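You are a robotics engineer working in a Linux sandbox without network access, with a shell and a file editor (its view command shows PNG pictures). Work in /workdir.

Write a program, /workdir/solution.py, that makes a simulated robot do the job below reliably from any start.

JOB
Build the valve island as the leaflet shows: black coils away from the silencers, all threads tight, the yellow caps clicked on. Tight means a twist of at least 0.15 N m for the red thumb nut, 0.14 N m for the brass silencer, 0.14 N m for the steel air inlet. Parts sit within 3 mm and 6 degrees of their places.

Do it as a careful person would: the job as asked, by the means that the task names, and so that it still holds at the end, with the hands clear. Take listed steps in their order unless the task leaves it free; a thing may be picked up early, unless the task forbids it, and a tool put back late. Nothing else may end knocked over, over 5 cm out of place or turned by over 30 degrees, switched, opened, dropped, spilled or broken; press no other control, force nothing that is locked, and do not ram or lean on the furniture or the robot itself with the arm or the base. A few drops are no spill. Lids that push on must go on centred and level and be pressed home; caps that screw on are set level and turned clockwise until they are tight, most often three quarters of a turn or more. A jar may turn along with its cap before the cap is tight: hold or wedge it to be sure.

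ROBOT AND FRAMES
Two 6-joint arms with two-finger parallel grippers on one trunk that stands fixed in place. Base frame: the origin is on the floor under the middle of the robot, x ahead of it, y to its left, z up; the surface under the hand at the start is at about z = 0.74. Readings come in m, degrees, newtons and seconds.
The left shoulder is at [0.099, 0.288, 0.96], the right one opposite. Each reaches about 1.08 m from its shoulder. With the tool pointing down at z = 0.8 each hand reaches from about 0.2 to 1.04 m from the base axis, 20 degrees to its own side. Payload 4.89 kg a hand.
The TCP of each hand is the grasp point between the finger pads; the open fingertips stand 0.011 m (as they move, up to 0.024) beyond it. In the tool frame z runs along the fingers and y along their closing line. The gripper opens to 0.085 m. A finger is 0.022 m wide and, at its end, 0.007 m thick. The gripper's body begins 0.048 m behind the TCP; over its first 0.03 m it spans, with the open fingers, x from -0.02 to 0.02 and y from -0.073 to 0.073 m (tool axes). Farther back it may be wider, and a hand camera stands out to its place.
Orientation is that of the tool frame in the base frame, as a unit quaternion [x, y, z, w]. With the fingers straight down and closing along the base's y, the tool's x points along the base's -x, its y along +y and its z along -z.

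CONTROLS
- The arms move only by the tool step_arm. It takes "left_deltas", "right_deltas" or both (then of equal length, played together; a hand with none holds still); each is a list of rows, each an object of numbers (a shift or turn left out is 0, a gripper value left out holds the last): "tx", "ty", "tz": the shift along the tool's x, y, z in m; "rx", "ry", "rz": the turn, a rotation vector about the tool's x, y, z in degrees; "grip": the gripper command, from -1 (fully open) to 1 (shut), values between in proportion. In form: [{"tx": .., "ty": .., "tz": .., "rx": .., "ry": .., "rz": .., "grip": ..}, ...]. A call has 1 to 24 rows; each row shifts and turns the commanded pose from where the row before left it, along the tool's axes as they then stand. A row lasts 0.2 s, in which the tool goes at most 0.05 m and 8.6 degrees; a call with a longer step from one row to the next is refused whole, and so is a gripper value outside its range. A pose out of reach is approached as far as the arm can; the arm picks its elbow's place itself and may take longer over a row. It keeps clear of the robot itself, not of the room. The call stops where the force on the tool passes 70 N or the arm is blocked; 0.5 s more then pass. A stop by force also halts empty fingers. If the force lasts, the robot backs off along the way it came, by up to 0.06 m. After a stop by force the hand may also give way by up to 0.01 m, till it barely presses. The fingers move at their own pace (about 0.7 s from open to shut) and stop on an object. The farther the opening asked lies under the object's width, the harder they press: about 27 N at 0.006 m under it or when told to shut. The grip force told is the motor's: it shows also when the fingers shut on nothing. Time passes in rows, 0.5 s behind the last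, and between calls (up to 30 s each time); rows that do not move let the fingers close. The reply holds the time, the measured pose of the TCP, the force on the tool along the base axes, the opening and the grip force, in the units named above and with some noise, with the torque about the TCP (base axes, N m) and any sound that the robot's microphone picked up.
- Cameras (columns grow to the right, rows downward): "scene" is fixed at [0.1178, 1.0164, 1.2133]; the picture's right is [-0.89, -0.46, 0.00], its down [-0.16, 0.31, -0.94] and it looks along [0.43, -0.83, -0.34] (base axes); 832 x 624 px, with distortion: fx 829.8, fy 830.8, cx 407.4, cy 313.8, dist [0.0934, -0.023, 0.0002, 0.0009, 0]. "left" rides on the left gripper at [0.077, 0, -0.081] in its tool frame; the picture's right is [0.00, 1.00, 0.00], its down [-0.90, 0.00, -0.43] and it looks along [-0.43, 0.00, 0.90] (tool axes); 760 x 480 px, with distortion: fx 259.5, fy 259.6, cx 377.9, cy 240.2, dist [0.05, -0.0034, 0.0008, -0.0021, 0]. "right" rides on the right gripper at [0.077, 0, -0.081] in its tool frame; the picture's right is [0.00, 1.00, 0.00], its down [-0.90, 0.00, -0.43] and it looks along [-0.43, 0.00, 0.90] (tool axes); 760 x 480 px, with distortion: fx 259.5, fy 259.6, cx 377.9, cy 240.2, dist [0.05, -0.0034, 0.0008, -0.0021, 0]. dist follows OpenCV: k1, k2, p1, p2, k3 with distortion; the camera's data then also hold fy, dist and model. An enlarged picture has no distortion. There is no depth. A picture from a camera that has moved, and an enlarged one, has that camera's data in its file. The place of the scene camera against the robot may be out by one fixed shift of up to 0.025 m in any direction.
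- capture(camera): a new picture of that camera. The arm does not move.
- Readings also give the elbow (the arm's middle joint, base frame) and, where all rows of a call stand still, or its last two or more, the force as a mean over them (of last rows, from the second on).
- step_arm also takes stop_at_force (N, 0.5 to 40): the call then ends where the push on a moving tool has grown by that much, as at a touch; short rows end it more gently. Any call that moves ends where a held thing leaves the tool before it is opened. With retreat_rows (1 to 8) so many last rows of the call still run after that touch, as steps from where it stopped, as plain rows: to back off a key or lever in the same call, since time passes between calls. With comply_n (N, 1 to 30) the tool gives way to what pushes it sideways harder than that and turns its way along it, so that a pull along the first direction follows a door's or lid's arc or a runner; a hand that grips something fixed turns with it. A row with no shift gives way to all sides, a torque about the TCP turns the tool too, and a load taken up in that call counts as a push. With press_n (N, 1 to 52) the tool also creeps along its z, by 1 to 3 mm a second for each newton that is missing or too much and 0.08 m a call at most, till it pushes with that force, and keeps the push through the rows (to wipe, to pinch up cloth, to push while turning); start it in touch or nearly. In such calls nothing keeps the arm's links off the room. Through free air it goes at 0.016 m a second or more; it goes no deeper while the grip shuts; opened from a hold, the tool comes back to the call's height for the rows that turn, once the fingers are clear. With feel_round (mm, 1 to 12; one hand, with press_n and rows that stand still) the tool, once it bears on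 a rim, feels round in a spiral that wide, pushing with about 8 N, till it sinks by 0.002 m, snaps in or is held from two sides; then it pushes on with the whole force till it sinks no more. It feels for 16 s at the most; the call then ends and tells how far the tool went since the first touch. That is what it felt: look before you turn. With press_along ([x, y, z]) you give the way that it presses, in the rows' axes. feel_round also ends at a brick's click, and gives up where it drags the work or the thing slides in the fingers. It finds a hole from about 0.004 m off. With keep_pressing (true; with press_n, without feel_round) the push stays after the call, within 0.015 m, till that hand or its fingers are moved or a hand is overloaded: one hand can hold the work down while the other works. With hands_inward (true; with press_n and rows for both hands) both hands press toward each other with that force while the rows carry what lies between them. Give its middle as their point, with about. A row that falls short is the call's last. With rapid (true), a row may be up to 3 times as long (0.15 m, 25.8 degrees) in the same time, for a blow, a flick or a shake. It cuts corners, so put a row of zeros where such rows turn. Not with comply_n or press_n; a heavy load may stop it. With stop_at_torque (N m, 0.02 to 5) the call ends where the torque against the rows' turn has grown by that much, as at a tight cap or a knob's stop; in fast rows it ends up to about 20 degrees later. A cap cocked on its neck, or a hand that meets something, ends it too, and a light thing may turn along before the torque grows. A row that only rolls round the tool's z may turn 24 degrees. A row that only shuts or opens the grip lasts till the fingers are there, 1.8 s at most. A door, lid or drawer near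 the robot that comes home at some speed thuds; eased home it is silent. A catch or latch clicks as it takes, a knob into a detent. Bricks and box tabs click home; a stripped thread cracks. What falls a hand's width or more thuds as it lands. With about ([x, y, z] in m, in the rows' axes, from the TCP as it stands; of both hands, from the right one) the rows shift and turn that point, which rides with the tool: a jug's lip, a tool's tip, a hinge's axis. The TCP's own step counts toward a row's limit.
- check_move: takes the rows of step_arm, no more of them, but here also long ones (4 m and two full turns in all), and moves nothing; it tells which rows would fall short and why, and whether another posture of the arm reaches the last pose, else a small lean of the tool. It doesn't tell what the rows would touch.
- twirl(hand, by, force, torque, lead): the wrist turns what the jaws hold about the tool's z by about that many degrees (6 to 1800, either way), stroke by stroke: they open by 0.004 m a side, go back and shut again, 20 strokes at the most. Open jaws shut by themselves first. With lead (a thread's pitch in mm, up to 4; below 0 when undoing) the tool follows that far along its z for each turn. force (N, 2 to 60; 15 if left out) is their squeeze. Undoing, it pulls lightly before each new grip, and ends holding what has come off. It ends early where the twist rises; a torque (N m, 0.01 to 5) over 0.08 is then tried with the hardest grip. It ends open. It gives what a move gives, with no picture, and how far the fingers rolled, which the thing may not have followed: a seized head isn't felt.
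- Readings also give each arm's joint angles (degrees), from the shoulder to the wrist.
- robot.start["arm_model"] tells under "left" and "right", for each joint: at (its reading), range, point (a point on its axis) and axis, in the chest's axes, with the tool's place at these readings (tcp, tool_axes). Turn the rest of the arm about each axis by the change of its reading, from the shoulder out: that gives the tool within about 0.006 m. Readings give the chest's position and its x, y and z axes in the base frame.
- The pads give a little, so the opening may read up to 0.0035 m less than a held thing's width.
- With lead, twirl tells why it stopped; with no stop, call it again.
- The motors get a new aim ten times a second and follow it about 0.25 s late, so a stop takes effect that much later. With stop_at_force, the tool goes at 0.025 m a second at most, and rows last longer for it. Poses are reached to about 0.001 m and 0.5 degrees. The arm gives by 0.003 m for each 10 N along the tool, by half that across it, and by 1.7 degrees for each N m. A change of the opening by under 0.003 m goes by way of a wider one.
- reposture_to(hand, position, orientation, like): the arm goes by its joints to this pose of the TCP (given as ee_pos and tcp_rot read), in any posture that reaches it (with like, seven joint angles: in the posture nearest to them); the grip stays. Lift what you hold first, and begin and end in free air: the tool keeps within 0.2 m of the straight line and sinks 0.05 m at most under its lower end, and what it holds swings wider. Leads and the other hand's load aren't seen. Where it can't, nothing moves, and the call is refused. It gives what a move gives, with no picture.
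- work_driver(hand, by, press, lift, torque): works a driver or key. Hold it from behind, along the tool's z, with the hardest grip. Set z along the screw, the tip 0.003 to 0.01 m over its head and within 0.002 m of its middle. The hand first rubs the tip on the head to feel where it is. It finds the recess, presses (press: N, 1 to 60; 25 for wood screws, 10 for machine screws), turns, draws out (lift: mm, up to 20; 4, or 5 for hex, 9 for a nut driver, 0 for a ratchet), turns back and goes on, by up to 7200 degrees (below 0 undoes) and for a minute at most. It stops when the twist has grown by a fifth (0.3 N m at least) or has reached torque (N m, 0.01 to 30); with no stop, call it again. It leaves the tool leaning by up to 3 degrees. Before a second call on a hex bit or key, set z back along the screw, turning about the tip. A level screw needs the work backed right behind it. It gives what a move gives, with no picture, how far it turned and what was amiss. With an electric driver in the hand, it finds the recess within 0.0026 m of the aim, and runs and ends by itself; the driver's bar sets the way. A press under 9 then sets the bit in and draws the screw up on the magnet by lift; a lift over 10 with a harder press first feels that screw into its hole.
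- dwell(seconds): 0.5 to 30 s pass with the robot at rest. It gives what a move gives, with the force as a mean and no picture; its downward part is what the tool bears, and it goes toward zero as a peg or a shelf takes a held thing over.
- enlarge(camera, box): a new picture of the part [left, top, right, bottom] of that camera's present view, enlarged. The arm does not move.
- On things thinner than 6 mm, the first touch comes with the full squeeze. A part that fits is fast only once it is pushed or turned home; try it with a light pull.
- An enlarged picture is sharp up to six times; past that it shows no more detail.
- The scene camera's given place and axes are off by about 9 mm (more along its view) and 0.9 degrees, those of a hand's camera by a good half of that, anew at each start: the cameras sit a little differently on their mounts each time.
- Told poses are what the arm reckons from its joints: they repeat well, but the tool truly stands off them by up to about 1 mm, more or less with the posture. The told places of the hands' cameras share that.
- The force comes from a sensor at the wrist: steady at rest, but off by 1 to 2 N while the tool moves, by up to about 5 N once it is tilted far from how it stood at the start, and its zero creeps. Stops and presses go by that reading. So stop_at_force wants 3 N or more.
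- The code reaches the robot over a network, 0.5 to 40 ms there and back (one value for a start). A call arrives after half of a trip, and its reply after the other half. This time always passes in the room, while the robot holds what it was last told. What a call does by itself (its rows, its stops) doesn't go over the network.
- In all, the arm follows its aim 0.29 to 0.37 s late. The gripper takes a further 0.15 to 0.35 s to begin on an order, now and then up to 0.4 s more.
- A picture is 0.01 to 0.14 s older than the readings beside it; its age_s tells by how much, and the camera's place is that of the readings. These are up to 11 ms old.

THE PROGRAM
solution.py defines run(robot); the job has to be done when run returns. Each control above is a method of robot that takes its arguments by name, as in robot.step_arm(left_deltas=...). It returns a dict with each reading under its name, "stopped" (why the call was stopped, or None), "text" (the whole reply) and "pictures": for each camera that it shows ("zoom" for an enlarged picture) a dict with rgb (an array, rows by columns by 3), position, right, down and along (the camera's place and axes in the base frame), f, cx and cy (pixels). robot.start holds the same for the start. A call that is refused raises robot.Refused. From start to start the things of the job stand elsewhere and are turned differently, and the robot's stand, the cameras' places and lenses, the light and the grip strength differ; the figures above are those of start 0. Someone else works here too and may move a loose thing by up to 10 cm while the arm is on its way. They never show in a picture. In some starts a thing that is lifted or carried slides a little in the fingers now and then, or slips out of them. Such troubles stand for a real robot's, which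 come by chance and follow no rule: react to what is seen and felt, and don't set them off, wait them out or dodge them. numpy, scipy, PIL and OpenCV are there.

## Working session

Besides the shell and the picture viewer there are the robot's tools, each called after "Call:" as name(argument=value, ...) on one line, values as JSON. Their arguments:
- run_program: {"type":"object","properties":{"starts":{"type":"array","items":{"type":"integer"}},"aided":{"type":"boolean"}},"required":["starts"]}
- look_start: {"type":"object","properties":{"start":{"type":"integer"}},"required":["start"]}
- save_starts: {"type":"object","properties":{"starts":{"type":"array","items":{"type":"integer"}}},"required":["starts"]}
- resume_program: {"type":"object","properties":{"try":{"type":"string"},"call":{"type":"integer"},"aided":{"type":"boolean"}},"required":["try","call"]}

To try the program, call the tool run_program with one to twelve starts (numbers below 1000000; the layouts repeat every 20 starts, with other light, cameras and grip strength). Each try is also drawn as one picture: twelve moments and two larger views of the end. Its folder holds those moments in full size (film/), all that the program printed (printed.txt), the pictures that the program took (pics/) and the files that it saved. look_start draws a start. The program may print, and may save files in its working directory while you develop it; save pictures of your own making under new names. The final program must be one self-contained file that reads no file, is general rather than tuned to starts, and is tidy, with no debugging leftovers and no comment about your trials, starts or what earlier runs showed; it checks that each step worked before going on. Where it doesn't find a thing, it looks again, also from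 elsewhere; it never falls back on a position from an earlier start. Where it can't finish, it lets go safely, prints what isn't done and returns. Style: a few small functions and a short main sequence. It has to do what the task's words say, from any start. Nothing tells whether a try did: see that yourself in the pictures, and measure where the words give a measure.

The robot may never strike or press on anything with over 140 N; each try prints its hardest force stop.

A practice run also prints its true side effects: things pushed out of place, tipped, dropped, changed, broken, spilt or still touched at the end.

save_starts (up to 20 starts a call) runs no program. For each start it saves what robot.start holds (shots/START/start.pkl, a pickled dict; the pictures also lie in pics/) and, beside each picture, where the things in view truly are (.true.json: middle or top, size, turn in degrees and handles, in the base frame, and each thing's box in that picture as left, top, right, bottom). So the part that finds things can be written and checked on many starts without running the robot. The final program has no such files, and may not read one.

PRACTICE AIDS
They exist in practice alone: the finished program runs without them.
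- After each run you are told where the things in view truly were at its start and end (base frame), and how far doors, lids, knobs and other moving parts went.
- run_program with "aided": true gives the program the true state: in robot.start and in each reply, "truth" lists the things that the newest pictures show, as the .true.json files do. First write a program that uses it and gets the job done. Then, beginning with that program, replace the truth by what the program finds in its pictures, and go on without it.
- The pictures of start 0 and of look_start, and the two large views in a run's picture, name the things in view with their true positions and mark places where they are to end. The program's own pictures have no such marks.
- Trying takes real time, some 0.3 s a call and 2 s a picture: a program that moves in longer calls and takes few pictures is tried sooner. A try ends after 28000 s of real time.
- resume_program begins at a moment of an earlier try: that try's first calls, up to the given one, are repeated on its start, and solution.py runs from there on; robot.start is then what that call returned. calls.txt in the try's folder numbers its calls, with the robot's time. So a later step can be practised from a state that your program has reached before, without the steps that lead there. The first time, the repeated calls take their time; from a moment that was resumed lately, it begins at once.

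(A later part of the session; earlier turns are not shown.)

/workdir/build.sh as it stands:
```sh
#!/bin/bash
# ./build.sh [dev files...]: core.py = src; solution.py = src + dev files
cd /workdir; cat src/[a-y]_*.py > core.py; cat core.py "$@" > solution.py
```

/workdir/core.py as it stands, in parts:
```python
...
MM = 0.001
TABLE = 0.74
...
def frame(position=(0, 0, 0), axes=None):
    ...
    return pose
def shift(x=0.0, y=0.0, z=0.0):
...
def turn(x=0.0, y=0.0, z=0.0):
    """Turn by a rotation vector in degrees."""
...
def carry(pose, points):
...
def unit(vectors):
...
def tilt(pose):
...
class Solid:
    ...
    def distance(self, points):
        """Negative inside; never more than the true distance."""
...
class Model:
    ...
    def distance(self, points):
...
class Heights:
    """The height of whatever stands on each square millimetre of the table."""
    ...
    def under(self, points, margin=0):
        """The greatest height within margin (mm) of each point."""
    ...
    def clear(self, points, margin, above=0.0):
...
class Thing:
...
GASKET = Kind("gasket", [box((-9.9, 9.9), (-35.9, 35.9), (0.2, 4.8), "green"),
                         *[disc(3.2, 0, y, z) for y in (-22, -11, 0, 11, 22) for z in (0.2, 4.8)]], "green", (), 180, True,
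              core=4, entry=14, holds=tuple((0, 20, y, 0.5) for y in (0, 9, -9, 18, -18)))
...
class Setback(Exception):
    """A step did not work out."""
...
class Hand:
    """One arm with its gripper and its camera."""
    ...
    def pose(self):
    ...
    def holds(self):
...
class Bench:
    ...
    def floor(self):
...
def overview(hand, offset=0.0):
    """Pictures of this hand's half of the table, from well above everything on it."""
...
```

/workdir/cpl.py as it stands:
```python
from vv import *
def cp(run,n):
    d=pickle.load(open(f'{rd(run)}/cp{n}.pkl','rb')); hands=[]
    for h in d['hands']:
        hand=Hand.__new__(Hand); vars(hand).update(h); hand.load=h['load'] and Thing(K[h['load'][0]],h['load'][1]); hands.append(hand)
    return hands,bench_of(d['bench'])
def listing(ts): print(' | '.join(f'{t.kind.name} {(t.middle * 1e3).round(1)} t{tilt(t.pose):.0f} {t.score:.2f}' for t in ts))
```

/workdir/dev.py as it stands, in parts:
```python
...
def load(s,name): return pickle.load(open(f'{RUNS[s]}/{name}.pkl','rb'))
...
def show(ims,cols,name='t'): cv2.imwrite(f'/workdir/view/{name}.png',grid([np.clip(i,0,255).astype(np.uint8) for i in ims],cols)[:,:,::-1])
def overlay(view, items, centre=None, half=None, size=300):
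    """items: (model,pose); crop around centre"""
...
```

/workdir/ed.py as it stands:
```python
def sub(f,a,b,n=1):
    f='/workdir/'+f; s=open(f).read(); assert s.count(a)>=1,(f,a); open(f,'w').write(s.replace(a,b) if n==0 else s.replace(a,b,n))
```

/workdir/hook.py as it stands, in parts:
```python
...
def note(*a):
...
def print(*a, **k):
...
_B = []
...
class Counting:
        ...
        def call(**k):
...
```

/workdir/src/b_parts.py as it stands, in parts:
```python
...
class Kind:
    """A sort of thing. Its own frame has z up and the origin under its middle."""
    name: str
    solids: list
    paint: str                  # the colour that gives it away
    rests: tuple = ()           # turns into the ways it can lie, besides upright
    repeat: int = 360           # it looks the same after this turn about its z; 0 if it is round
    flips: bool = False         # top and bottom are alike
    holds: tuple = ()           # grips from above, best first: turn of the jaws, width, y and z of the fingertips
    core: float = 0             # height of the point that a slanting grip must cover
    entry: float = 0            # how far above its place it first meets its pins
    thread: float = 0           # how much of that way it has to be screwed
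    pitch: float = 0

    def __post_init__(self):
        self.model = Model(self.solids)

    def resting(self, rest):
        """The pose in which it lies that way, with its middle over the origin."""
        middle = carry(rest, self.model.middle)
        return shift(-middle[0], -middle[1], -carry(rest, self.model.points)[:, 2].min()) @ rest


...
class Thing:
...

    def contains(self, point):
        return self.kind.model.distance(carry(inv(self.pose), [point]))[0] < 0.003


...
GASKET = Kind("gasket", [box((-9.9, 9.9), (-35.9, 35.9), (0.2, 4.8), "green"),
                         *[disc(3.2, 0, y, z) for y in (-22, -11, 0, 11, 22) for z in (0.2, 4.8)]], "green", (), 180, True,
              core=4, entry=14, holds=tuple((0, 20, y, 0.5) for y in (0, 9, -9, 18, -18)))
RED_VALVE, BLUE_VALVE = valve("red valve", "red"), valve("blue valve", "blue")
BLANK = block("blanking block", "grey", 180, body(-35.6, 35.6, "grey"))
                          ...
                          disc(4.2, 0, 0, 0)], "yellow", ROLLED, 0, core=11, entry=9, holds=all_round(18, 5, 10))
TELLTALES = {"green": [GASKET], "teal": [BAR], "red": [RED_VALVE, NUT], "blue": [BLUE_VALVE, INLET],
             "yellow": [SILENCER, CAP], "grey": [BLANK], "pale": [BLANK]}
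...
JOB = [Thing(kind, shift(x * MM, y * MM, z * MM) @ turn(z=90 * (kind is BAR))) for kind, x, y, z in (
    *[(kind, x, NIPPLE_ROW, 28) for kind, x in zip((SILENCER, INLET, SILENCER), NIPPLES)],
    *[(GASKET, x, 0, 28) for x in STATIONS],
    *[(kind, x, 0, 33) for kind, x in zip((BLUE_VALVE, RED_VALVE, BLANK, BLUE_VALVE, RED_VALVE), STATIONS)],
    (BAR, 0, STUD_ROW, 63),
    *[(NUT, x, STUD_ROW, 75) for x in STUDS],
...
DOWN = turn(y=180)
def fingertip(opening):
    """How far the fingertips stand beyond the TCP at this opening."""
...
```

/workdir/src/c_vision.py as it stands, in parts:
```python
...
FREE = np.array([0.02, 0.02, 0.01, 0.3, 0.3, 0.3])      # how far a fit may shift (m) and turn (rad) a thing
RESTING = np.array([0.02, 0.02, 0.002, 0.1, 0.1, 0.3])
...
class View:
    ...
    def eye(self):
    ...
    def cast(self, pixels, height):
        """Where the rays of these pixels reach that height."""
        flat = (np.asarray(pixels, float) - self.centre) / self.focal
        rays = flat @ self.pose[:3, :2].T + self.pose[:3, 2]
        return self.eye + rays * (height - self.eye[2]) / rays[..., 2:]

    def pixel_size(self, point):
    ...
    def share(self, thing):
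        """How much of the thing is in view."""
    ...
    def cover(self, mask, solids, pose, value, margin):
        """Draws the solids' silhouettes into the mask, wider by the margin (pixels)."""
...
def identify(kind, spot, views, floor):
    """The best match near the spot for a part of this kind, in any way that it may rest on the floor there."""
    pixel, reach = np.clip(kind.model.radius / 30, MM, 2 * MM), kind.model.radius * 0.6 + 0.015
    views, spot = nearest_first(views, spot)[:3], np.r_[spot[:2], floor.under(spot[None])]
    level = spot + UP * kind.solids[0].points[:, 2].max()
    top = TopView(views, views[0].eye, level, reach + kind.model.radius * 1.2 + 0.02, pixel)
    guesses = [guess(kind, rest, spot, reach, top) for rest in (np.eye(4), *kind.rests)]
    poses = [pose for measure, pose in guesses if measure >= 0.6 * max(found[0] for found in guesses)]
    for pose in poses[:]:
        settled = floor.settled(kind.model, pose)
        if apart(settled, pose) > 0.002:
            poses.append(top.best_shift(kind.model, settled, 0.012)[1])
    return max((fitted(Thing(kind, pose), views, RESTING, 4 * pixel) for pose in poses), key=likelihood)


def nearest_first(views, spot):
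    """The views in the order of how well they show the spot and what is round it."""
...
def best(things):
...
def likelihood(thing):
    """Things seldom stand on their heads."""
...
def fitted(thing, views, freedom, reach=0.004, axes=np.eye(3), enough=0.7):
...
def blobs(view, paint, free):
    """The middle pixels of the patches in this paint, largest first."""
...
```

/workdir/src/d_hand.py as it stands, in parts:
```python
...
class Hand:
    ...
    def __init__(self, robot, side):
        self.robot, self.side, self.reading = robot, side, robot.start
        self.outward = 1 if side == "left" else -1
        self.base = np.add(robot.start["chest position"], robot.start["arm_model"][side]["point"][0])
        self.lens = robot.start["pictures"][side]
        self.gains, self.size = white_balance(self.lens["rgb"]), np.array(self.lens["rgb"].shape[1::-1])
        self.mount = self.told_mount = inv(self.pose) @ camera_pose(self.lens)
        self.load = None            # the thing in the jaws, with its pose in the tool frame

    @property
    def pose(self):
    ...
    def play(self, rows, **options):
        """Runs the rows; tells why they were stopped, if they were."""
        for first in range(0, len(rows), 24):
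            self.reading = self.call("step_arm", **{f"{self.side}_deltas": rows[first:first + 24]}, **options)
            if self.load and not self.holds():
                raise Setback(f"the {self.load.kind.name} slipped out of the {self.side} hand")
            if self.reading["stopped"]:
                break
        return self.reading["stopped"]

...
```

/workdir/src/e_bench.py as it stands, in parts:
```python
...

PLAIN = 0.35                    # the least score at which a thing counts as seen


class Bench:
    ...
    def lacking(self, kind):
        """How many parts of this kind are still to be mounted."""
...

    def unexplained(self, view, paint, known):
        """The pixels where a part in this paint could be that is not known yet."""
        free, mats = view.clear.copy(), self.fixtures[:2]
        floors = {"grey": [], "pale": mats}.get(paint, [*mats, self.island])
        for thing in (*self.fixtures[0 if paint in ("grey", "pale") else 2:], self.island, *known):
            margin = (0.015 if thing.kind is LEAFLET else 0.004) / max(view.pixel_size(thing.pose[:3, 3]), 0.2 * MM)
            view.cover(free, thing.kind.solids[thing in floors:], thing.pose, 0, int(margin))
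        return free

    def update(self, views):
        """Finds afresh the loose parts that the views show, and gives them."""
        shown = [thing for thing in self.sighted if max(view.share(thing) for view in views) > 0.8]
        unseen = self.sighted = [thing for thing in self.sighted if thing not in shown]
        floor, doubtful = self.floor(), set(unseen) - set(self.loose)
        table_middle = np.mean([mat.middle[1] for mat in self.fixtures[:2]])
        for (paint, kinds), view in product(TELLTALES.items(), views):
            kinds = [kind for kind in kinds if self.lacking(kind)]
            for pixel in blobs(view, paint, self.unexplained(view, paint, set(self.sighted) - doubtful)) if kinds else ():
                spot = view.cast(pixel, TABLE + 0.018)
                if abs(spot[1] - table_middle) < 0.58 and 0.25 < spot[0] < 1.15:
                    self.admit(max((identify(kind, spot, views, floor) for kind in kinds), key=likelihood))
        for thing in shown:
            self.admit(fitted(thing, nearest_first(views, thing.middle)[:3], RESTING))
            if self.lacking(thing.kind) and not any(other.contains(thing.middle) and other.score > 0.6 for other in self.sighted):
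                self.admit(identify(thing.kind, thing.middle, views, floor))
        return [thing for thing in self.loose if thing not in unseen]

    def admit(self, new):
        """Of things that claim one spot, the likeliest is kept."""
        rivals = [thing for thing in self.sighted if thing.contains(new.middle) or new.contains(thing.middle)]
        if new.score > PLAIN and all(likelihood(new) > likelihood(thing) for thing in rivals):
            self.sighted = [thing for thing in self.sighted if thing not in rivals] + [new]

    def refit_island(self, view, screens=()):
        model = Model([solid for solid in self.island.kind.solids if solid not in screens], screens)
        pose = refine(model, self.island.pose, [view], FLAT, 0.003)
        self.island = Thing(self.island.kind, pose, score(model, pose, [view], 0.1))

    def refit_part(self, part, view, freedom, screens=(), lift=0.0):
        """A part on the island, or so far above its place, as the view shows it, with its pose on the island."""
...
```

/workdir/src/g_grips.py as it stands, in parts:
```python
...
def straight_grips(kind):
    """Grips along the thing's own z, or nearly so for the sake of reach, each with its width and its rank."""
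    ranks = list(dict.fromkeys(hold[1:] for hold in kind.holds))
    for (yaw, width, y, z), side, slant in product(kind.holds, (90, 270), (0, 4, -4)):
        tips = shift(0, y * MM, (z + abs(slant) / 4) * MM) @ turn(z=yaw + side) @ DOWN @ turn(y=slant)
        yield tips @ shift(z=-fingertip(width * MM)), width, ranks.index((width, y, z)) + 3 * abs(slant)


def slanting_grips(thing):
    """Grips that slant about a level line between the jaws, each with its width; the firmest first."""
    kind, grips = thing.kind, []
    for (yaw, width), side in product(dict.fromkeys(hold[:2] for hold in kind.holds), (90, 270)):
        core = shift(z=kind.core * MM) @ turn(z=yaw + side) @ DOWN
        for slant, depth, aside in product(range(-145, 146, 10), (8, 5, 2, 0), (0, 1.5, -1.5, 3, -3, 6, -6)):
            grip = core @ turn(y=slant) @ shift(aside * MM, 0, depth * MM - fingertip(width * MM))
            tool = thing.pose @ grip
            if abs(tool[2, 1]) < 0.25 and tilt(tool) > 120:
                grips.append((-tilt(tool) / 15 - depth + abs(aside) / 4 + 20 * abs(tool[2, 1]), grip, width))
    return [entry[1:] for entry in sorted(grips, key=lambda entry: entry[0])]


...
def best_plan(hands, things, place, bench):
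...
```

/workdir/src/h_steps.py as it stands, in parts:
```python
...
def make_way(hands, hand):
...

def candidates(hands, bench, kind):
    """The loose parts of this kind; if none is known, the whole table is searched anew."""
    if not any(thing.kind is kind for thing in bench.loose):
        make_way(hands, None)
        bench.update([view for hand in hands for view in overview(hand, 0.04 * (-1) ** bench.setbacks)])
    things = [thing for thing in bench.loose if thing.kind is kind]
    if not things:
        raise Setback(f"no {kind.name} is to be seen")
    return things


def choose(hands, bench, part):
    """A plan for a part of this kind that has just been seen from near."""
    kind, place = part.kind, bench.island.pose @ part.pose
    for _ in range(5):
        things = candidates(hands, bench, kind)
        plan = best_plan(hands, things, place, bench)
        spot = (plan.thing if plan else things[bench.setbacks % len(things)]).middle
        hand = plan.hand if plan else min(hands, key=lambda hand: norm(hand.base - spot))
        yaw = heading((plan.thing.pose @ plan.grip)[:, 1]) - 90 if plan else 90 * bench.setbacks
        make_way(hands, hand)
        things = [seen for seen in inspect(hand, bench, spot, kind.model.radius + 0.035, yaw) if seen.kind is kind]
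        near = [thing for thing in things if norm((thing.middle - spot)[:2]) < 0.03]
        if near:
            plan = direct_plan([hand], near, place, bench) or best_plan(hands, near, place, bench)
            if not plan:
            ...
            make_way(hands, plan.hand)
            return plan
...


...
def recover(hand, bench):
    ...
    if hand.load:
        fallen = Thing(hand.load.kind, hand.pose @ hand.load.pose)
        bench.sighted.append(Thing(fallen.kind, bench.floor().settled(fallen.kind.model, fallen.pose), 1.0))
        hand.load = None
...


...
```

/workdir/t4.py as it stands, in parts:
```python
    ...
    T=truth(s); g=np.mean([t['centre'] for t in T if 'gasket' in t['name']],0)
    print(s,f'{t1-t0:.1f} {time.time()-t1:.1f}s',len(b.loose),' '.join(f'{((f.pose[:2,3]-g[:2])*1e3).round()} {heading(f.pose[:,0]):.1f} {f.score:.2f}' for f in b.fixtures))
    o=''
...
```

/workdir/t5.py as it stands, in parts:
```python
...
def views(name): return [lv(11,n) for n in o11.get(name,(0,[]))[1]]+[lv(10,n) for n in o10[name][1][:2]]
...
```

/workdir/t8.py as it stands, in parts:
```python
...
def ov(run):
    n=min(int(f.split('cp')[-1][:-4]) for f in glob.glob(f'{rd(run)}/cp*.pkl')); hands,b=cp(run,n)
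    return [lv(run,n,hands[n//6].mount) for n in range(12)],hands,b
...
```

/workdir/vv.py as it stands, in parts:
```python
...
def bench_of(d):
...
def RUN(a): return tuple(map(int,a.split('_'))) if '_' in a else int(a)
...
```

View /workdir/view/t.png

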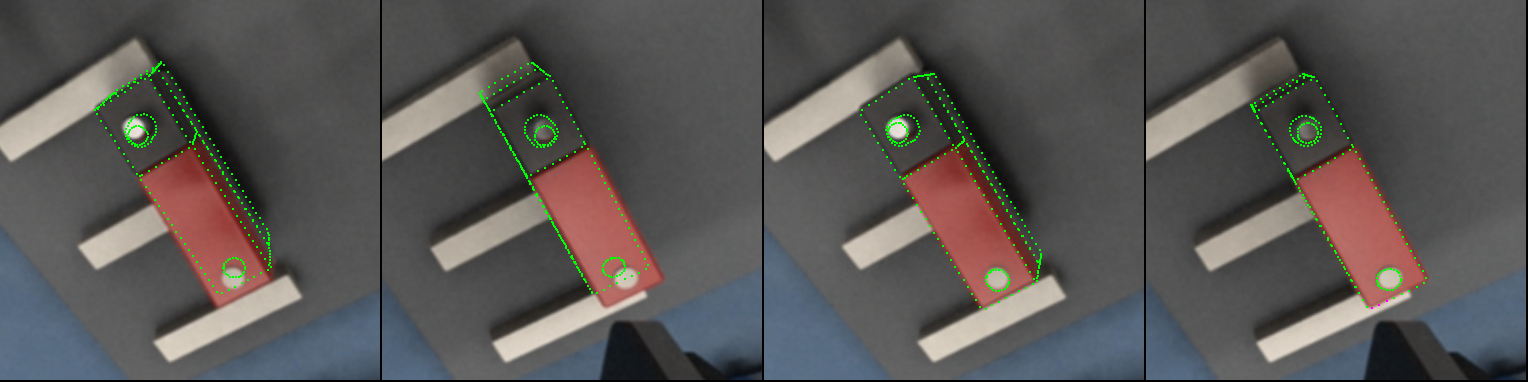

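```bash
cd /workdir && python - <<'E'
from ed import sub
f='src/c_vision.py'
sub(f,'''    return max((fitted(Thing(kind, pose), views, RESTING, 4 * pixel) for pose in poses), key=likelihood)
''','''    found = max((fitted(Thing(kind, pose), views, RESTING, 4 * pixel) for pose in poses), key=likelihood)
    return leaned(found, views, floor) if norm(views[0].eye - spot) < 0.3 else found


def leaned(thing, views, floor):
    """The thing, tipped about for as long as that mends a poor fit: it may lean on something."""
    while 0.25 < thing.score < 0.72:
        middle = thing.middle
        moves = [*(frame(middle) @ turn(*angles) @ frame(-middle) for angles in np.vstack([np.eye(3), -np.eye(3)]) * 8),
                 *(frame(unit(views[0].eye - middle) * nearer) for nearer in (0.004, -0.004))]
        fits = [fitted(Thing(thing.kind, move @ thing.pose), views, FREE, 0.003) for move in moves]
        fits = [fit for fit in fits if fit.score > thing.score + 0.03 and floor.clear(fit.cloud, 0, -0.003)]
        if not fits:
            break
        thing = best(fits)
    return thing
''')
E
cat > drop.py <<'E'


import random as _random
_dropped, _rng = {}, _random.Random()
_play = Hand.play
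def _dropping(self, rows, **options):
    step = len(_B[0].mounted)
    if self.load and not options and len(rows) >= 4 and step not in _dropped and sum(abs(r.get('tx', 0)) + abs(r.get('ty', 0)) for r in rows) > 0.05:
        _dropped[step] = 1
        k = _rng.randrange(0, min(len(rows), 24) - 2)
        rows = [dict(r) for r in rows[:24]] + [{}] * max(0, k + 7 - len(rows)); rows = [dict(r) for r in rows[:24]]
        rows[k]['grip'] = 1 - 2 * min((self.opening + 5) / 85, 1)
        self.reading = self.call('step_arm', **{f'{self.side}_deltas': rows})
        self.reading = self.call('step_arm', **{f'{self.side}_deltas': [{'grip': 1}]})
        note(f'DROP {self.load.kind.name} row {k}/{len(rows)} open {self.opening}')
        if not self.holds(): raise Setback('dropped on purpose')
        return None
    return _play(self, rows, **options)
Hand.play = _dropping
def screw(hands, bench, part, *a): pass
E
./build.sh hook.py drop.py; python t13.py | head -1
```

```text
red valve [736.7 280.5 774.6] t14 0.72
```

Call:
run_program(starts=[11,7,14,16])

```text
start 11: the program ran to its end; ended at 929 s after 485 calls; force stops 0; side effects: none; picture: runs/019_start11/film.png
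truly, at the start (base frame, m): valve manifold middle [0.725, 0.023, 0.785], turned -15.0 degrees; green gasket middle [0.715, 0.37, 0.759], turned -90.0 degrees; blue vacuum valve middle [0.817, 0.284, 0.767], turned -107.0 degrees; green gasket middle [0.715, 0.32, 0.759], turned -90.0 degrees; red blow-off valve middle [0.946, 0.37, 0.759], turned -91.0 degrees; green gasket middle [0.715, 0.27, 0.759], turned -90.0 degrees; grey blanking block middle [0.735, 0.434, 0.75], turned -123.0 degrees; green gasket middle [0.715, 0.22, 0.759], turned -90.0 degrees; blue vacuum valve middle [0.88, 0.175, 0.767], turned 61.0 degrees; green gasket middle [0.715, 0.17, 0.759], turned -90.0 degrees; red blow-off valve middle [0.945, 0.293, 0.759], turned 136.0 degrees; teal clamp bar middle [0.791, -0.415, 0.746], turned -1.0 degrees; yellow signal cap middle [0.668, -0.315, 0.76], turned -66.0 degrees; yellow signal cap middle [0.802, -0.34, 0.76], turned -59.0 degrees; yellow signal cap middle [0.779, -0.265, 0.76], turned -140.0 degrees; yellow signal cap middle [0.748, -0.37, 0.76], turned 119.0 degrees
truly, at the end (base frame, m): valve manifold middle [0.725, 0.023, 0.785], turned -15.0 degrees; green gasket middle [0.697, 0.058, 0.77], turned 165.0 degrees; blue vacuum valve middle [0.817, 0.285, 0.767], turned -107.0 degrees; green gasket middle [0.662, 0.067, 0.77], turned -15.0 degrees; red blow-off valve middle [0.946, 0.37, 0.759], turned -91.0 degrees; green gasket middle [0.706, 0.105, 0.768], turned 141.0 degrees; grey blanking block middle [0.735, 0.434, 0.75], turned -123.0 degrees; green gasket middle [0.698, 0.204, 0.755], turned -105.0 degrees; blue vacuum valve middle [0.879, 0.176, 0.767], turned 60.0 degrees; green gasket middle [0.713, 0.188, 0.756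], turned 91.0 degrees; red blow-off valve middle [0.945, 0.293, 0.759], turned 136.0 degrees; teal clamp bar middle [0.791, -0.415, 0.746], turned -1.0 degrees; yellow signal cap middle [0.668, -0.315, 0.76], turned -66.0 degrees; yellow signal cap middle [0.802, -0.34, 0.76], turned -59.0 degrees; yellow signal cap middle [0.779, -0.265, 0.76], turned -140.0 degrees; yellow signal cap middle [0.748, -0.37, 0.76], turned 119.0 degrees
Setback: dropped on purpose.
Setback: the jaws missed the silencer.
Setback: dropped on purpose.
Setback: dropped on purpose.
Setback: dropped on purpose.
Setback: no grip on the gasket leaves room for the hand.
Setback: dropped on purpose.
Setback: the gasket does not go on.
Setback: dropped on purpose.
Setback: no grip on the gasket leaves room for the hand.
Setback: no grip on the gasket leaves room for the hand.
Setback: no grip on the gasket leaves room for the hand.
Setback: no grip on the gasket leaves room for the hand.
Setback: no grip on the gasket leaves room for the hand.
Setback: no grip on the gasket leaves room for the hand.
Setback: no grip on the gasket leaves room for the hand.
Setback: no grip on the gasket leaves room for the hand.
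Setback: no grip on the gasket leaves room for the hand.
Not done: put on a gasket.
Not done: put on a gasket.
Not done: put on a gasket.
Not done: put on a blue valve.
Not done: put on a red valve.
Not done: put on a blanking block.
Not done: put on a blue valve.
Not done: put on a red valve.
Not done: put on a clamp bar.
Not done: put on a thumb nut.
Not done: run a thumb nut down.
Not done: put on a thumb nut.
Not done: run a thumb nut down.
Not done: tighten the thumb nuts.
Not done: put on a signal cap.
Not done: put on a signal cap.
Not done: put on a signal cap.
Not done: put on a signal cap.

start 7: the program ran to its end; ended at 760 s after 374 calls; force stops 0; side effects: none; picture: runs/019_start7/film.png
truly, at the start (base frame, m): valve manifold middle [0.603, 0.024, 0.785], turned -88.0 degrees; green gasket middle [0.565, 0.42, 0.759], turned -90.0 degrees; blue vacuum valve middle [0.769, 0.474, 0.759], turned -19.0 degrees; green gasket middle [0.565, 0.37, 0.759], turned -90.0 degrees; red blow-off valve middle [0.37, 0.229, 0.759], turned 87.0 degrees; green gasket middle [0.565, 0.32, 0.759], turned -90.0 degrees; grey blanking block middle [0.713, 0.255, 0.763], turned -60.0 degrees; green gasket middle [0.565, 0.27, 0.759], turned -90.0 degrees; blue vacuum valve middle [0.756, 0.379, 0.759], turned 162.0 degrees; green gasket middle [0.565, 0.22, 0.759], turned -90.0 degrees; red blow-off valve middle [0.732, -0.076, 0.759], turned 51.0 degrees; teal clamp bar middle [0.64, -0.332, 0.754], turned 0.0 degrees; yellow signal cap middle [0.479, 0.099, 0.752], turned 96.0 degrees; yellow signal cap middle [0.703, -0.383, 0.752], turned 138.0 degrees; yellow signal cap middle [0.611, -0.389, 0.752], turned 68.0 degrees; yellow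 signal cap middle [0.55, -0.441, 0.752], turned 28.0 degrees
truly, at the end (base frame, m): valve manifold middle [0.602, 0.025, 0.785], turned -88.0 degrees; green gasket middle [0.549, 0.161, 0.742], turned -89.0 degrees; blue vacuum valve middle [0.769, 0.474, 0.759], turned -19.0 degrees; green gasket middle [0.589, 0.301, 0.75], turned 88.0 degrees; red blow-off valve middle [0.37, 0.229, 0.759], turned 87.0 degrees; green gasket middle [0.627, 0.062, 0.77], turned 92.0 degrees; grey blanking block middle [0.713, 0.255, 0.763], turned -61.0 degrees; green gasket middle [0.566, 0.291, 0.755], turned 89.0 degrees; blue vacuum valve middle [0.756, 0.379, 0.759], turned 162.0 degrees; green gasket middle [0.626, 0.097, 0.77], turned -88.0 degrees; red blow-off valve middle [0.732, -0.076, 0.759], turned 51.0 degrees; teal clamp bar middle [0.64, -0.332, 0.754], turned 0.0 degrees; yellow signal cap middle [0.479, 0.099, 0.752], turned 96.0 degrees; yellow signal cap middle [0.703, -0.383, 0.752], turned 138.0 degrees; yellow signal cap middle [0.611, -0.389, 0.752], turned 68.0 degrees; yellow signal cap middle [0.55, -0.441, 0.752], turned 28.0 degrees
Setback: dropped on purpose.
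Setback: dropped on purpose.
Setback: dropped on purpose.
Setback: dropped on purpose.
Setback: dropped on purpose.
Setback: no grip on the gasket leaves room for the hand.
Setback: no grip on the gasket leaves room for the hand.
Setback: no grip on the gasket leaves room for the hand.
Setback: no grip on the gasket leaves room for the hand.
Setback: no grip on the gasket leaves room for the hand.
Setback: no grip on the gasket leaves room for the hand.
Setback: no grip on the gasket leaves room for the hand.
Setback: no grip on the gasket leaves room for the hand.
Setback: no grip on the gasket leaves room for the hand.
Setback: no grip on the gasket leaves room for the hand.
Not done: put on a gasket.
Not done: put on a gasket.
Not done: put on a gasket.
Not done: put on a blue valve.
Not done: put on a red valve.
Not done: put on a blanking block.
Not done: put on a blue valve.
Not done: put on a red valve.
Not done: put on a clamp bar.
Not done: put on a thumb nut.
Not done: run a thumb nut down.
Not done: put on a thumb nut.
Not done: run a thumb nut down.
Not done: tighten the thumb nuts.
Not done: put on a signal cap.
Not done: put on a signal cap.
Not done: put on a signal cap.
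Not done: put on a signal cap.

start 14: the program ran to its end; ended at 1044 s after 524 calls; force stops 0; side effects: none; picture: runs/019_start14/film.png
truly, at the start (base frame, m): valve manifold middle [0.732, -0.009, 0.785], turned -178.0 degrees; green gasket middle [0.715, 0.37, 0.759], turned -90.0 degrees; blue vacuum valve middle [0.844, 0.406, 0.766], turned -55.0 degrees; green gasket middle [0.715, 0.32, 0.759], turned -90.0 degrees; red blow-off valve middle [0.768, 0.478, 0.759], turned -172.0 degrees; green gasket middle [0.715, 0.27, 0.759], turned -90.0 degrees; grey blanking block middle [0.585, 0.329, 0.755], turned -17.0 degrees; green gasket middle [0.715, 0.22, 0.759], turned -90.0 degrees; blue vacuum valve middle [0.825, 0.322, 0.767], turned -74.0 degrees; green gasket middle [0.715, 0.17, 0.759], turned -90.0 degrees; red blow-off valve middle [0.905, 0.187, 0.764], turned -110.0 degrees; teal clamp bar middle [0.715, -0.429, 0.752], turned -154.0 degrees; yellow signal cap middle [0.762, -0.242, 0.76], turned -84.0 degrees; yellow signal cap middle [0.837, -0.149, 0.752], turned 119.0 degrees; yellow signal cap middle [0.908, -0.286, 0.76], turned 118.0 degrees; yellow signal cap middle [0.751, -0.34, 0.76], turned 10.0 degrees
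truly, at the end (base frame, m): valve manifold middle [0.731, -0.009, 0.785], turned -178.0 degrees; green gasket middle [0.732, -0.035, 0.77], turned -178.0 degrees; blue vacuum valve middle [0.844, 0.406, 0.766], turned -55.0 degrees; green gasket middle [0.715, 0.32, 0.759], turned -90.0 degrees; red blow-off valve middle [0.768, 0.478, 0.759], turned -172.0 degrees; green gasket middle [0.768, -0.034, 0.77], turned -178.0 degrees; grey blanking block middle [0.585, 0.329, 0.755], turned -17.0 degrees; green gasket middle [0.805, -0.033, 0.77], turned -178.0 degrees; blue vacuum valve middle [0.825, 0.322, 0.767], turned -74.0 degrees; green gasket middle [0.72, 0.079, 0.742], turned -75.0 degrees; red blow-off valve middle [0.905, 0.187, 0.764], turned -110.0 degrees; teal clamp bar middle [0.715, -0.429, 0.752], turned -154.0 degrees; yellow signal cap middle [0.762, -0.242, 0.76], turned -84.0 degrees; yellow signal cap middle [0.837, -0.149, 0.752], turned 119.0 degrees; yellow signal cap middle [0.908, -0.286, 0.76], turned 119.0 degrees; yellow signal cap middle [0.751, -0.34, 0.76], turned 10.0 degrees
Setback: dropped on purpose.
Setback: the jaws missed the air inlet.
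Setback: dropped on purpose.
Setback: dropped on purpose.
Setback: dropped on purpose.
Setback: dropped on purpose.
Setback: dropped on purpose.
Setback: no grip on the gasket leaves room for the hand.
Setback: no grip on the gasket leaves room for the hand.
Setback: no grip on the gasket leaves room for the hand.
Setback: no grip on the gasket leaves room for the hand.
Setback: no grip on the gasket leaves room for the hand.
Setback: no grip on the gasket leaves room for the hand.
Setback: no grip on the gasket leaves room for the hand.
Setback: no grip on the gasket leaves room for the hand.
Setback: no grip on the gasket leaves room for the hand.
Setback: no grip on the gasket leaves room for the hand.
Setback: no grip on the gasket leaves room for the hand.
Not done: put on a gasket.
Not done: put on a gasket.
Not done: put on a blue valve.
Not done: put on a red valve.
Not done: put on a blanking block.
Not done: put on a blue valve.
Not done: put on a red valve.
Not done: put on a clamp bar.
Not done: put on a thumb nut.
Not done: run a thumb nut down.
Not done: put on a thumb nut.
Not done: run a thumb nut down.
Not done: tighten the thumb nuts.
Not done: put on a signal cap.
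Not done: put on a signal cap.
Not done: put on a signal cap.
Not done: put on a signal cap.

start 16: the program ran to its end; ended at 1094 s after 569 calls; force stops 0; side effects: none; picture: runs/019_start16/film.png
truly, at the start (base frame, m): valve manifold middle [0.65, 0.143, 0.785], turned 150.0 degrees; green gasket middle [0.665, 0.52, 0.759], turned -90.0 degrees; blue vacuum valve middle [0.545, 0.474, 0.759], turned 98.0 degrees; green gasket middle [0.665, 0.47, 0.759], turned -90.0 degrees; red blow-off valve middle [0.845, 0.582, 0.759], turned 50.0 degrees; green gasket middle [0.665, 0.42, 0.759], turned -90.0 degrees; grey blanking block middle [0.752, 0.403, 0.763], turned 168.0 degrees; green gasket middle [0.665, 0.37, 0.759], turned -90.0 degrees; blue vacuum valve middle [0.828, 0.348, 0.767], turned 29.0 degrees; green gasket middle [0.665, 0.32, 0.759], turned -90.0 degrees; red blow-off valve middle [0.898, 0.461, 0.759], turned 127.0 degrees; teal clamp bar middle [0.648, -0.236, 0.754], turned 1.0 degrees; yellow signal cap middle [0.485, -0.182, 0.752], turned 4.0 degrees; yellow signal cap middle [0.575, -0.104, 0.752], turned 26.0 degrees; yellow signal cap middle [0.854, -0.057, 0.76], turned -88.0 degrees; yellow signal cap middle [0.781, -0.005, 0.749], turned -5.0 degrees
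truly, at the end (base frame, m): valve manifold middle [0.65, 0.144, 0.785], turned 150.0 degrees; green gasket middle [0.668, 0.103, 0.77], turned -30.0 degrees; blue vacuum valve middle [0.545, 0.474, 0.759], turned 98.0 degrees; green gasket middle [0.637, 0.121, 0.77], turned -30.0 degrees; red blow-off valve middle [0.845, 0.582, 0.759], turned 50.0 degrees; green gasket middle [0.666, 0.348, 0.75], turned -77.0 degrees; grey blanking block middle [0.752, 0.403, 0.763], turned 168.0 degrees; green gasket middle [0.699, 0.085, 0.77], turned 150.0 degrees; blue vacuum valve middle [0.828, 0.348, 0.767], turned 29.0 degrees; green gasket middle [0.554, 0.114, 0.768], turned -31.0 degrees; red blow-off valve middle [0.898, 0.461, 0.759], turned 127.0 degrees; teal clamp bar middle [0.648, -0.236, 0.754], turned 1.0 degrees; yellow signal cap middle [0.485, -0.182, 0.752], turned 4.0 degrees; yellow signal cap middle [0.575, -0.104, 0.752], turned 26.0 degrees; yellow signal cap middle [0.854, -0.057, 0.76], turned -88.0 degrees; yellow signal cap middle [0.781, -0.005, 0.749], turned -5.0 degrees
Setback: dropped on purpose.
Setback: dropped on purpose.
Setback: dropped on purpose.
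Setback: dropped on purpose.
Setback: dropped on purpose.
Setback: no grip on the gasket leaves room for the hand.
Setback: dropped on purpose.
Setback: no grip on the gasket leaves room for the hand.
Setback: no grip on the gasket leaves room for the hand.
Setback: dropped on purpose.
Setback: the gasket is not where it seemed to be.
Setback: no grip on the gasket leaves room for the hand.
Setback: no grip on the gasket leaves room for the hand.
Setback: the gasket is not where it seemed to be.
Setback: no grip on the gasket leaves room for the hand.
Setback: no grip on the gasket leaves room for the hand.
Setback: no grip on the gasket leaves room for the hand.
Setback: the gasket is not where it seemed to be.
Not done: put on a gasket.
Not done: put on a gasket.
Not done: put on a blue valve.
Not done: put on a red valve.
Not done: put on a blanking block.
Not done: put on a blue valve.
Not done: put on a red valve.
Not done: put on a clamp bar.
Not done: put on a thumb nut.
Not done: run a thumb nut down.
Not done: put on a thumb nut.
Not done: run a thumb nut down.
Not done: tighten the thumb nuts.
Not done: put on a signal cap.
Not done: put on a signal cap.
Not done: put on a signal cap.
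Not done: put on a signal cap.
```

```bash
cd /workdir; cat > t14.py <<'E'
from cpl import *
import glob
ims=[]
for s in (11,7,14,16):
    d=rd((19,s)); L=open(d+'/notes.txt').read().splitlines()
    cps=[l for l in L if l.startswith('== ')]
    for l in cps[-3:-1] if s!=16 else cps[-5:-3]:
        n=int(l.split()[4][1:])+1; v=lv((19,s),n); b=bench_of(v.d['bench']); G=[t for t in b.loose if t.kind is GASKET]
        print(s,n,end=' '); listing(G)
        im=overlay(v,[(t.kind.model,t.pose) for t in G],size=200); cv2.putText(im,f'{s} v{n}',(2,24),0,0.9,(255,255,255),2); ims.append(cv2.resize(im,None,fx=.55,fy=.55,interpolation=cv2.INTER_AREA))
show(ims,4)
E
python t14.py
```

```text
11 97 gasket [696.5  57.1 770.4] t3 0.80 | gasket [661.5  66.1 770.3] t1 0.79 | gasket [712.6 187.3 755.4] t32 0.74
11 99 gasket [661.8  66.  770.2] t0 0.84 | gasket [696.5  57.2 770.4] t0 0.80 | gasket [712.6 187.3 755.4] t32 0.74
7 81 gasket [565.8 290.3 755.1] t28 0.90 | gasket [549.3 160.8 742.3] t1 0.80
7 83 gasket [565.6 290.5 755.6] t28 0.89 | gasket [549.2 160.9 742.4] t0 0.84
14 113 gasket [804.6 -33.5 770.9] t1 0.84 | gasket [768.4 -34.4 770.7] t1 0.83
14 115 gasket [768.7 -34.5 771. ] t1 0.86 | gasket [804.8 -33.5 771.3] t0 0.85
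16 113 gasket [666.7 347.3 749.7] t1 0.86 | gasket [698.5  85.3 770.5] t0 0.83
16 123 gasket [666.7 347.3 749.7] t1 0.86 | gasket [699.6  85.6 769.3] t0 0.80
```

View /workdir/view/t.png

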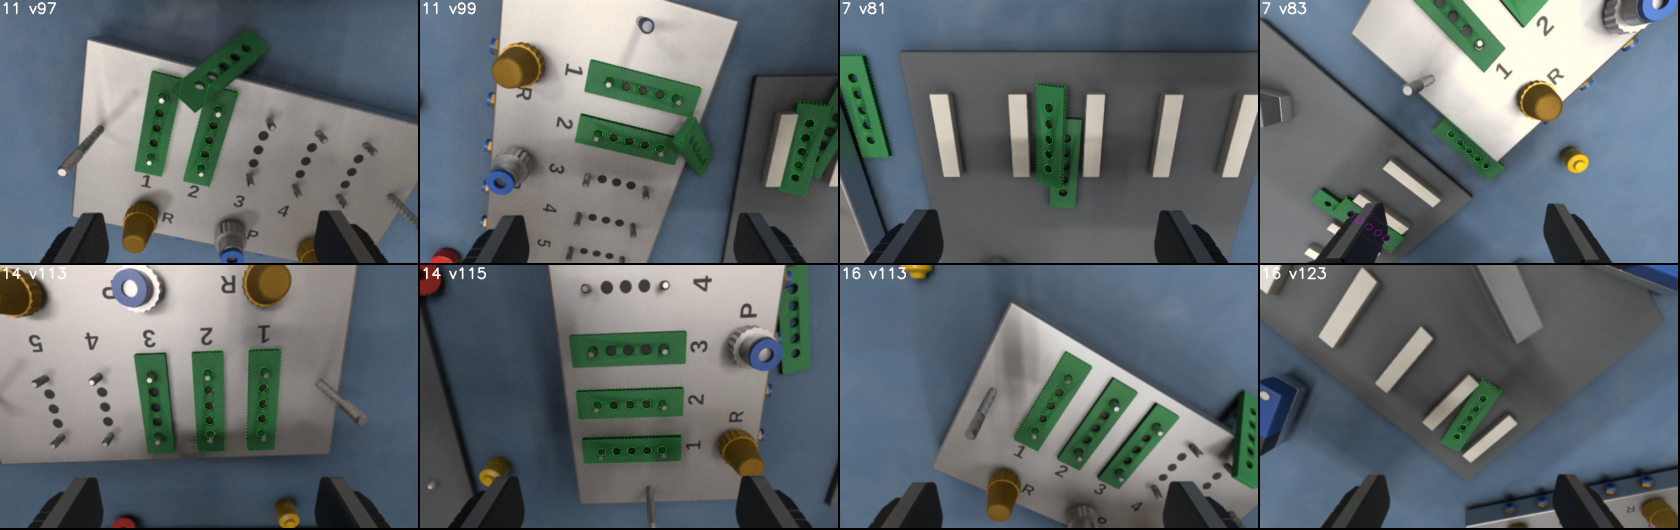

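```bash
cd /workdir && grep -h -B4 -A3 'missed' runs/019_start1[14]/notes.txt | cut -c1-110; python - <<'E'
from ed import sub
f='src/b_parts.py'
sub(f,"grips from above, best first: turn of the jaws, width, y and z of the fingertips","grips from above, best first: turn of the jaws, width, offset and height of the tips")
sub(f,'''"green", (), 180, True,
              core=4, entry=14, holds=tuple((0, 20, y, 0.5) for y in (0, 9, -9, 18, -18)))''','''"green",
              (turn(x=30), turn(x=55), turn(y=35), turn(y=90)), 180, True, core=4, entry=14,
              holds=(*[(0, 20, y, 0.5) for y in (0, 9, -9, 18, -18)], *[(90, 72, x, 0.5) for x in (0, 5, -5)]))''')
sub(f,'''    def contains(self, point):
        return self.kind.model.distance(carry(inv(self.pose), [point]))[0] < 0.003''','''    def contains(self, point, margin=0.003):
        return self.kind.model.distance(carry(inv(self.pose), [point]))[0] < margin''')
sub(f,'''TELLTALES = {''','''LOOKALIKES = {"green": "teal", "teal": "green", "yellow": "brass"}
TELLTALES = {''')
f='src/g_grips.py'
sub(f,'''    for (yaw, width, y, z), side, slant in product(kind.holds, (90, 270), (0, 4, -4)):
        tips = shift(0, y * MM, (z + abs(slant) / 4) * MM) @ turn(z=yaw + side) @ DOWN @ turn(y=slant)
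        yield tips @ shift(z=-fingertip(width * MM)), width, ranks.index((width, y, z)) + 3 * abs(slant)''','''    for (yaw, width, aside, z), side, slant in product(kind.holds, (90, 270), (0, 4, -4)):
        tips = turn(z=yaw + side) @ shift(aside * MM, 0, (z + abs(slant) / 4) * MM) @ DOWN @ turn(y=slant)
        yield tips @ shift(z=-fingertip(width * MM)), width, ranks.index((width, aside, z)) + 3 * abs(slant)''')
sub(f,'abs(tool[2, 1]) < 0.25 and','abs(tool[2, 1]) < 0.65 and')
sub(f,'"""Grips that slant about a level line between the jaws, each with its width; the firmest first."""','"""Grips that slant about the line between the jaws, each with its width; the firmest first."""')
f='src/e_bench.py'
s=open(f).read()
a=s.index('    def unexplained('); b=s.index('    def refit_island(')
s=s[:a]+'''    def unexplained(self, view, paint, known):
        """The pixels where a patch of this paint would be a part that is not known yet."""
        free, mats, leaflet = view.clear.copy(), self.fixtures[:2], self.fixtures[2]
        for thing in (*self.fixtures, self.island, *known):
            solids = thing.kind.solids[paint == "pale" and thing in mats:]
            if paint not in ("grey", "pale") and thing is not leaflet:
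                solids = [solid for solid in solids if solid.paint in (paint, LOOKALIKES.get(paint), None)
                          and thing not in mats]
            margin = (0.015 if thing is leaflet else 0.004) / max(view.pixel_size(thing.pose[:3, 3]), 0.2 * MM)
            view.cover(free, solids, thing.pose, 0, int(margin))
        return free

    def update(self, views):
        """Finds afresh the loose parts that the views show, and gives them."""
        shown = [thing for thing in self.sighted if max(view.share(thing) for view in views) > 0.8]
        unseen = self.sighted = [thing for thing in self.sighted if thing not in shown]
        floor, doubtful = self.floor(), set(unseen) - set(self.loose)
        table_middle = np.mean([mat.middle[1] for mat in self.fixtures[:2]])
        for (paint, kinds), view in product(TELLTALES.items(), views):
            kinds = [kind for kind in kinds if self.lacking(kind)]
            for pixel in blobs(view, paint, self.unexplained(view, paint, set(self.sighted) - doubtful)) if kinds else ():
                ray = view.cast(pixel, TABLE + np.arange(0.1, 0, -0.002)[:, None])
                spot = ray[np.argmax(ray[:, 2] < floor.under(ray) + 0.015)]
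                if abs(spot[1] - table_middle) < 0.58 and 0.25 < spot[0] < 1.15:
                    self.admit(max((identify(kind, spot, views, floor) for kind in kinds), key=likelihood))
        for thing in shown:
            self.admit(fitted(thing, nearest_first(views, thing.middle)[:3], RESTING))
            if self.lacking(thing.kind) and not any(other.contains(thing.middle) and other.score > 0.6 for other in self.sighted):
                self.admit(identify(thing.kind, thing.middle, views, floor))
        return [thing for thing in self.loose if thing not in unseen]

    def admit(self, new):
        """Of things that claim one spot, the likeliest is kept."""
        rivals = [thing for thing in self.sighted if thing.contains(new.middle, MM) or new.contains(thing.middle, MM)]
        mounted = any(part.contains(carry(inv(self.island.pose), new.middle), 0) for part in self.mounted)
        if new.score > PLAIN and not mounted and all(likelihood(new) > likelihood(thing) for thing in rivals):
            self.sighted = [thing for thing in self.sighted if thing not in rivals] + [new]

'''+s[b:]
s=s.replace('''counts as seen
''','''counts as seen
PRESUMED = 1.0                  # the score of a thing that was let go somewhere and has not been seen since
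''')
open(f,'w').write(s)
sub('src/c_vision.py',"return self.eye + rays * (height - self.eye[2]) / rays[..., 2:]","return self.eye + rays * (height - self.eye[2]) / rays[..., 2:]")
E
./build.sh hook.py; cat > t15.py <<'E'
from cpl import *
import time
ims=[]
for a in sys.argv[1:]:
    r,n=a.split(':'); n=int(n); vs=[lv(RUN(r),k) for k in (n,n-1)]; b=bench_of(vs[0].d['bench'])
    b.sighted=[t for t in b.sighted if not any(p.contains(carry(inv(b.island.pose),t.middle),0) for p in b.mounted)]
    import glob; c=max(int(f.split('cp')[-1][:-4]) for f in glob.glob(rd(RUN(r))+'/cp*.pkl')); hands,_=cp(RUN(r),c)
    t0=time.time(); new=b.update(vs); t1=time.time(); part=JOB[len(b.mounted)]; print(a,f'{t1-t0:.1f}s',end=' '); o=''
    for t in new:
        o+=f'\n    {t.kind.name} {(t.middle*1e3).round()} t{tilt(t.pose):.0f} {t.score:.2f}'
        if t.kind is part.kind:
            t1=time.time(); p=best_plan(hands,[t],b.island.pose@part.pose,b)
            o+=(' NO PLAN' if not p else f' {p.hand.side} w{p.width}/{p.opening} tool {180-tilt(t.pose@p.grip):.0f} {"direct" if p.final else "stage"}')+f' {time.time()-t1:.1f}s'
    print(o); im=overlay(vs[0],[(t.kind.model,t.pose) for t in new],size=300); cv2.putText(im,a,(2,24),0,0.9,(255,255,255),2); ims.append(cv2.resize(im,None,fx=.55,fy=.55,interpolation=cv2.INTER_AREA))
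show(ims,4)
E
python t15.py 19_11:97 19_11:99 19_7:81 19_7:83 19_14:115 19_16:113 19_16:123
```

```text
DROP silencer row 1/8 open 0
!! Setback: dropped on purpose.
== cp77 t=157 cpu=40 v28 step 0 silencer
take right v31 [ 700.83 -115.51  754.95] t0 s0.79 w24/38 slant 0 
!! Setback: the jaws missed the silencer.
== cp95 t=185 cpu=46 v32 step 0 silencer
take right v35 [ 791.73 -102.07  755.49] t0 s0.82 w24/36 slant 0 
aim v36 load 0.76 [-0.03  0.02 -0.08] pitch 0.3 island 0.80 [-0.31 -0.11] 0.04
--
left [-0.02 -0.27  4.34] False
confirm 0.8 0.87 [0.14 0.08 4.5 ]
== cp129 t=253 cpu=55 v38 step 1 air inlet
take right v39 [ 883.07 -456.18  754.38] t0 s0.78 w24/38 slant 0 
!! Setback: the jaws missed the air inlet.
== cp144 t=280 cpu=56 v40 step 1 air inlet
take right v43 [ 917.77 -533.45  754.41] t0 s0.78 w24/38 slant 0 
DROP air inlet row 1/14 open 0
19_11:97 2.7s 
    gasket [706. 104. 767.] t48 0.84 left w20/25 tool 29 stage 0.4s
19_11:99 5.9s 
    thumb nut [ 672. -109.  747.] t0 0.93
    gasket [713. 188. 755.] t33 0.76 left w72/84 tool 29 direct 0.1s
    gasket [699. 100. 774.] t48 0.58 left w20/25 tool 36 stage 0.3s
19_7:81 9.6s 
    gasket [566. 291. 756.] t28 0.89 left w72/84 tool 28 direct 0.1s
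    gasket [549. 161. 742.] t0 0.84 left w72/84 tool 0 direct 0.2s
19_7:83 6.5s 
    signal cap [479.  99. 753.] t0 0.76
    gasket [588. 298. 750.] t1 0.56 NO PLAN 3.8s
    gasket [549. 160. 743.] t1 0.41 left w72/84 tool 1 direct 0.2s
19_14:115 4.3s 
    signal cap [ 838. -149.  753.] t1 0.74
    gasket [702.  53. 777.] t50 0.41 left w20/32 tool 25 stage 0.2s
19_16:113 0.7s 
    gasket [553. 114. 767.] t47 0.84 left w20/25 tool 32 stage 0.3s
19_16:123 5.3s 
    gasket [666. 347. 750.] t1 0.80 left w72/80 tool 3 direct 0.1s
```

```bash
cd /workdir && python - <<'E'
from ed import sub
f='src/h_steps.py'
s=open(f).read()
a=s.index('def candidates('); b=s.index('def choose(')
s=s[:a]+'''def candidates(hands, bench, kind):
    """The loose parts of this kind that are to be dealt with first. If one is missing, the table is searched anew."""
    if sum(thing.kind is kind for thing in bench.loose) < bench.lacking(kind):
        make_way(hands, None)
        bench.update([view for hand in hands for view in overview(hand, 0.04 * (-1) ** bench.setbacks)])
    things, island = [thing for thing in bench.loose if thing.kind is kind], Heights([bench.island])
    if not things:
        raise Setback(f"no {kind.name} is to be seen")
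    return [thing for thing in things if thing.score == PRESUMED or island.under(thing.cloud).max() > TABLE] or things


'''+s[b:]
s=s.replace(', 1.0))',', PRESUMED))')
s=s.replace('''        fallen = Thing(hand.load.kind, hand.pose @ hand.load.pose)
''','''        way = (hand.pose - hand.came_from)[:3, 3]       # a loss is felt only when the fingers have shut
        fallen = Thing(hand.load.kind, frame(-unit(way) * min(norm(way), 0.16)) @ hand.pose @ hand.load.pose)
''')
open(f,'w').write(s)
f='src/d_hand.py'
sub(f,'''        self.load = None            # the thing in the jaws, with its pose in the tool frame
''','''        self.load = None            # the thing in the jaws, with its pose in the tool frame
        self.came_from = self.pose
''')
sub(f,'''        for first in range(0, len(rows), 24):
''','''        for first in range(0, len(rows), 24):
            self.came_from = self.pose
''')
sub('drop.py',"        self.reading = self.call('step_arm', **{f'{self.side}_deltas': rows})","        self.came_from = self.pose; self.reading = self.call('step_arm', **{f'{self.side}_deltas': rows})")
sub('drop.py',"k = _rng.randrange(0, min(len(rows), 24) - 2)","k = _rng.randrange(0, min(len(rows), 24) - 2)")
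E
grep -n "PRESUMED" src/h_steps.py | cut -c1-140; ./build.sh hook.py drop.py
```

```text
39:    return [thing for thing in things if thing.score == PRESUMED or island.under(thing.cloud).max() > TABLE] or things
93:    bench.sighted.append(Thing(kind, goal, PRESUMED))
107:        bench.sighted.append(Thing(fallen.kind, bench.floor().settled(fallen.kind.model, fallen.pose), PRESUMED))
197:    bench.sighted.append(Thing(part.kind, bench.island.pose @ part.pose, PRESUMED))
```

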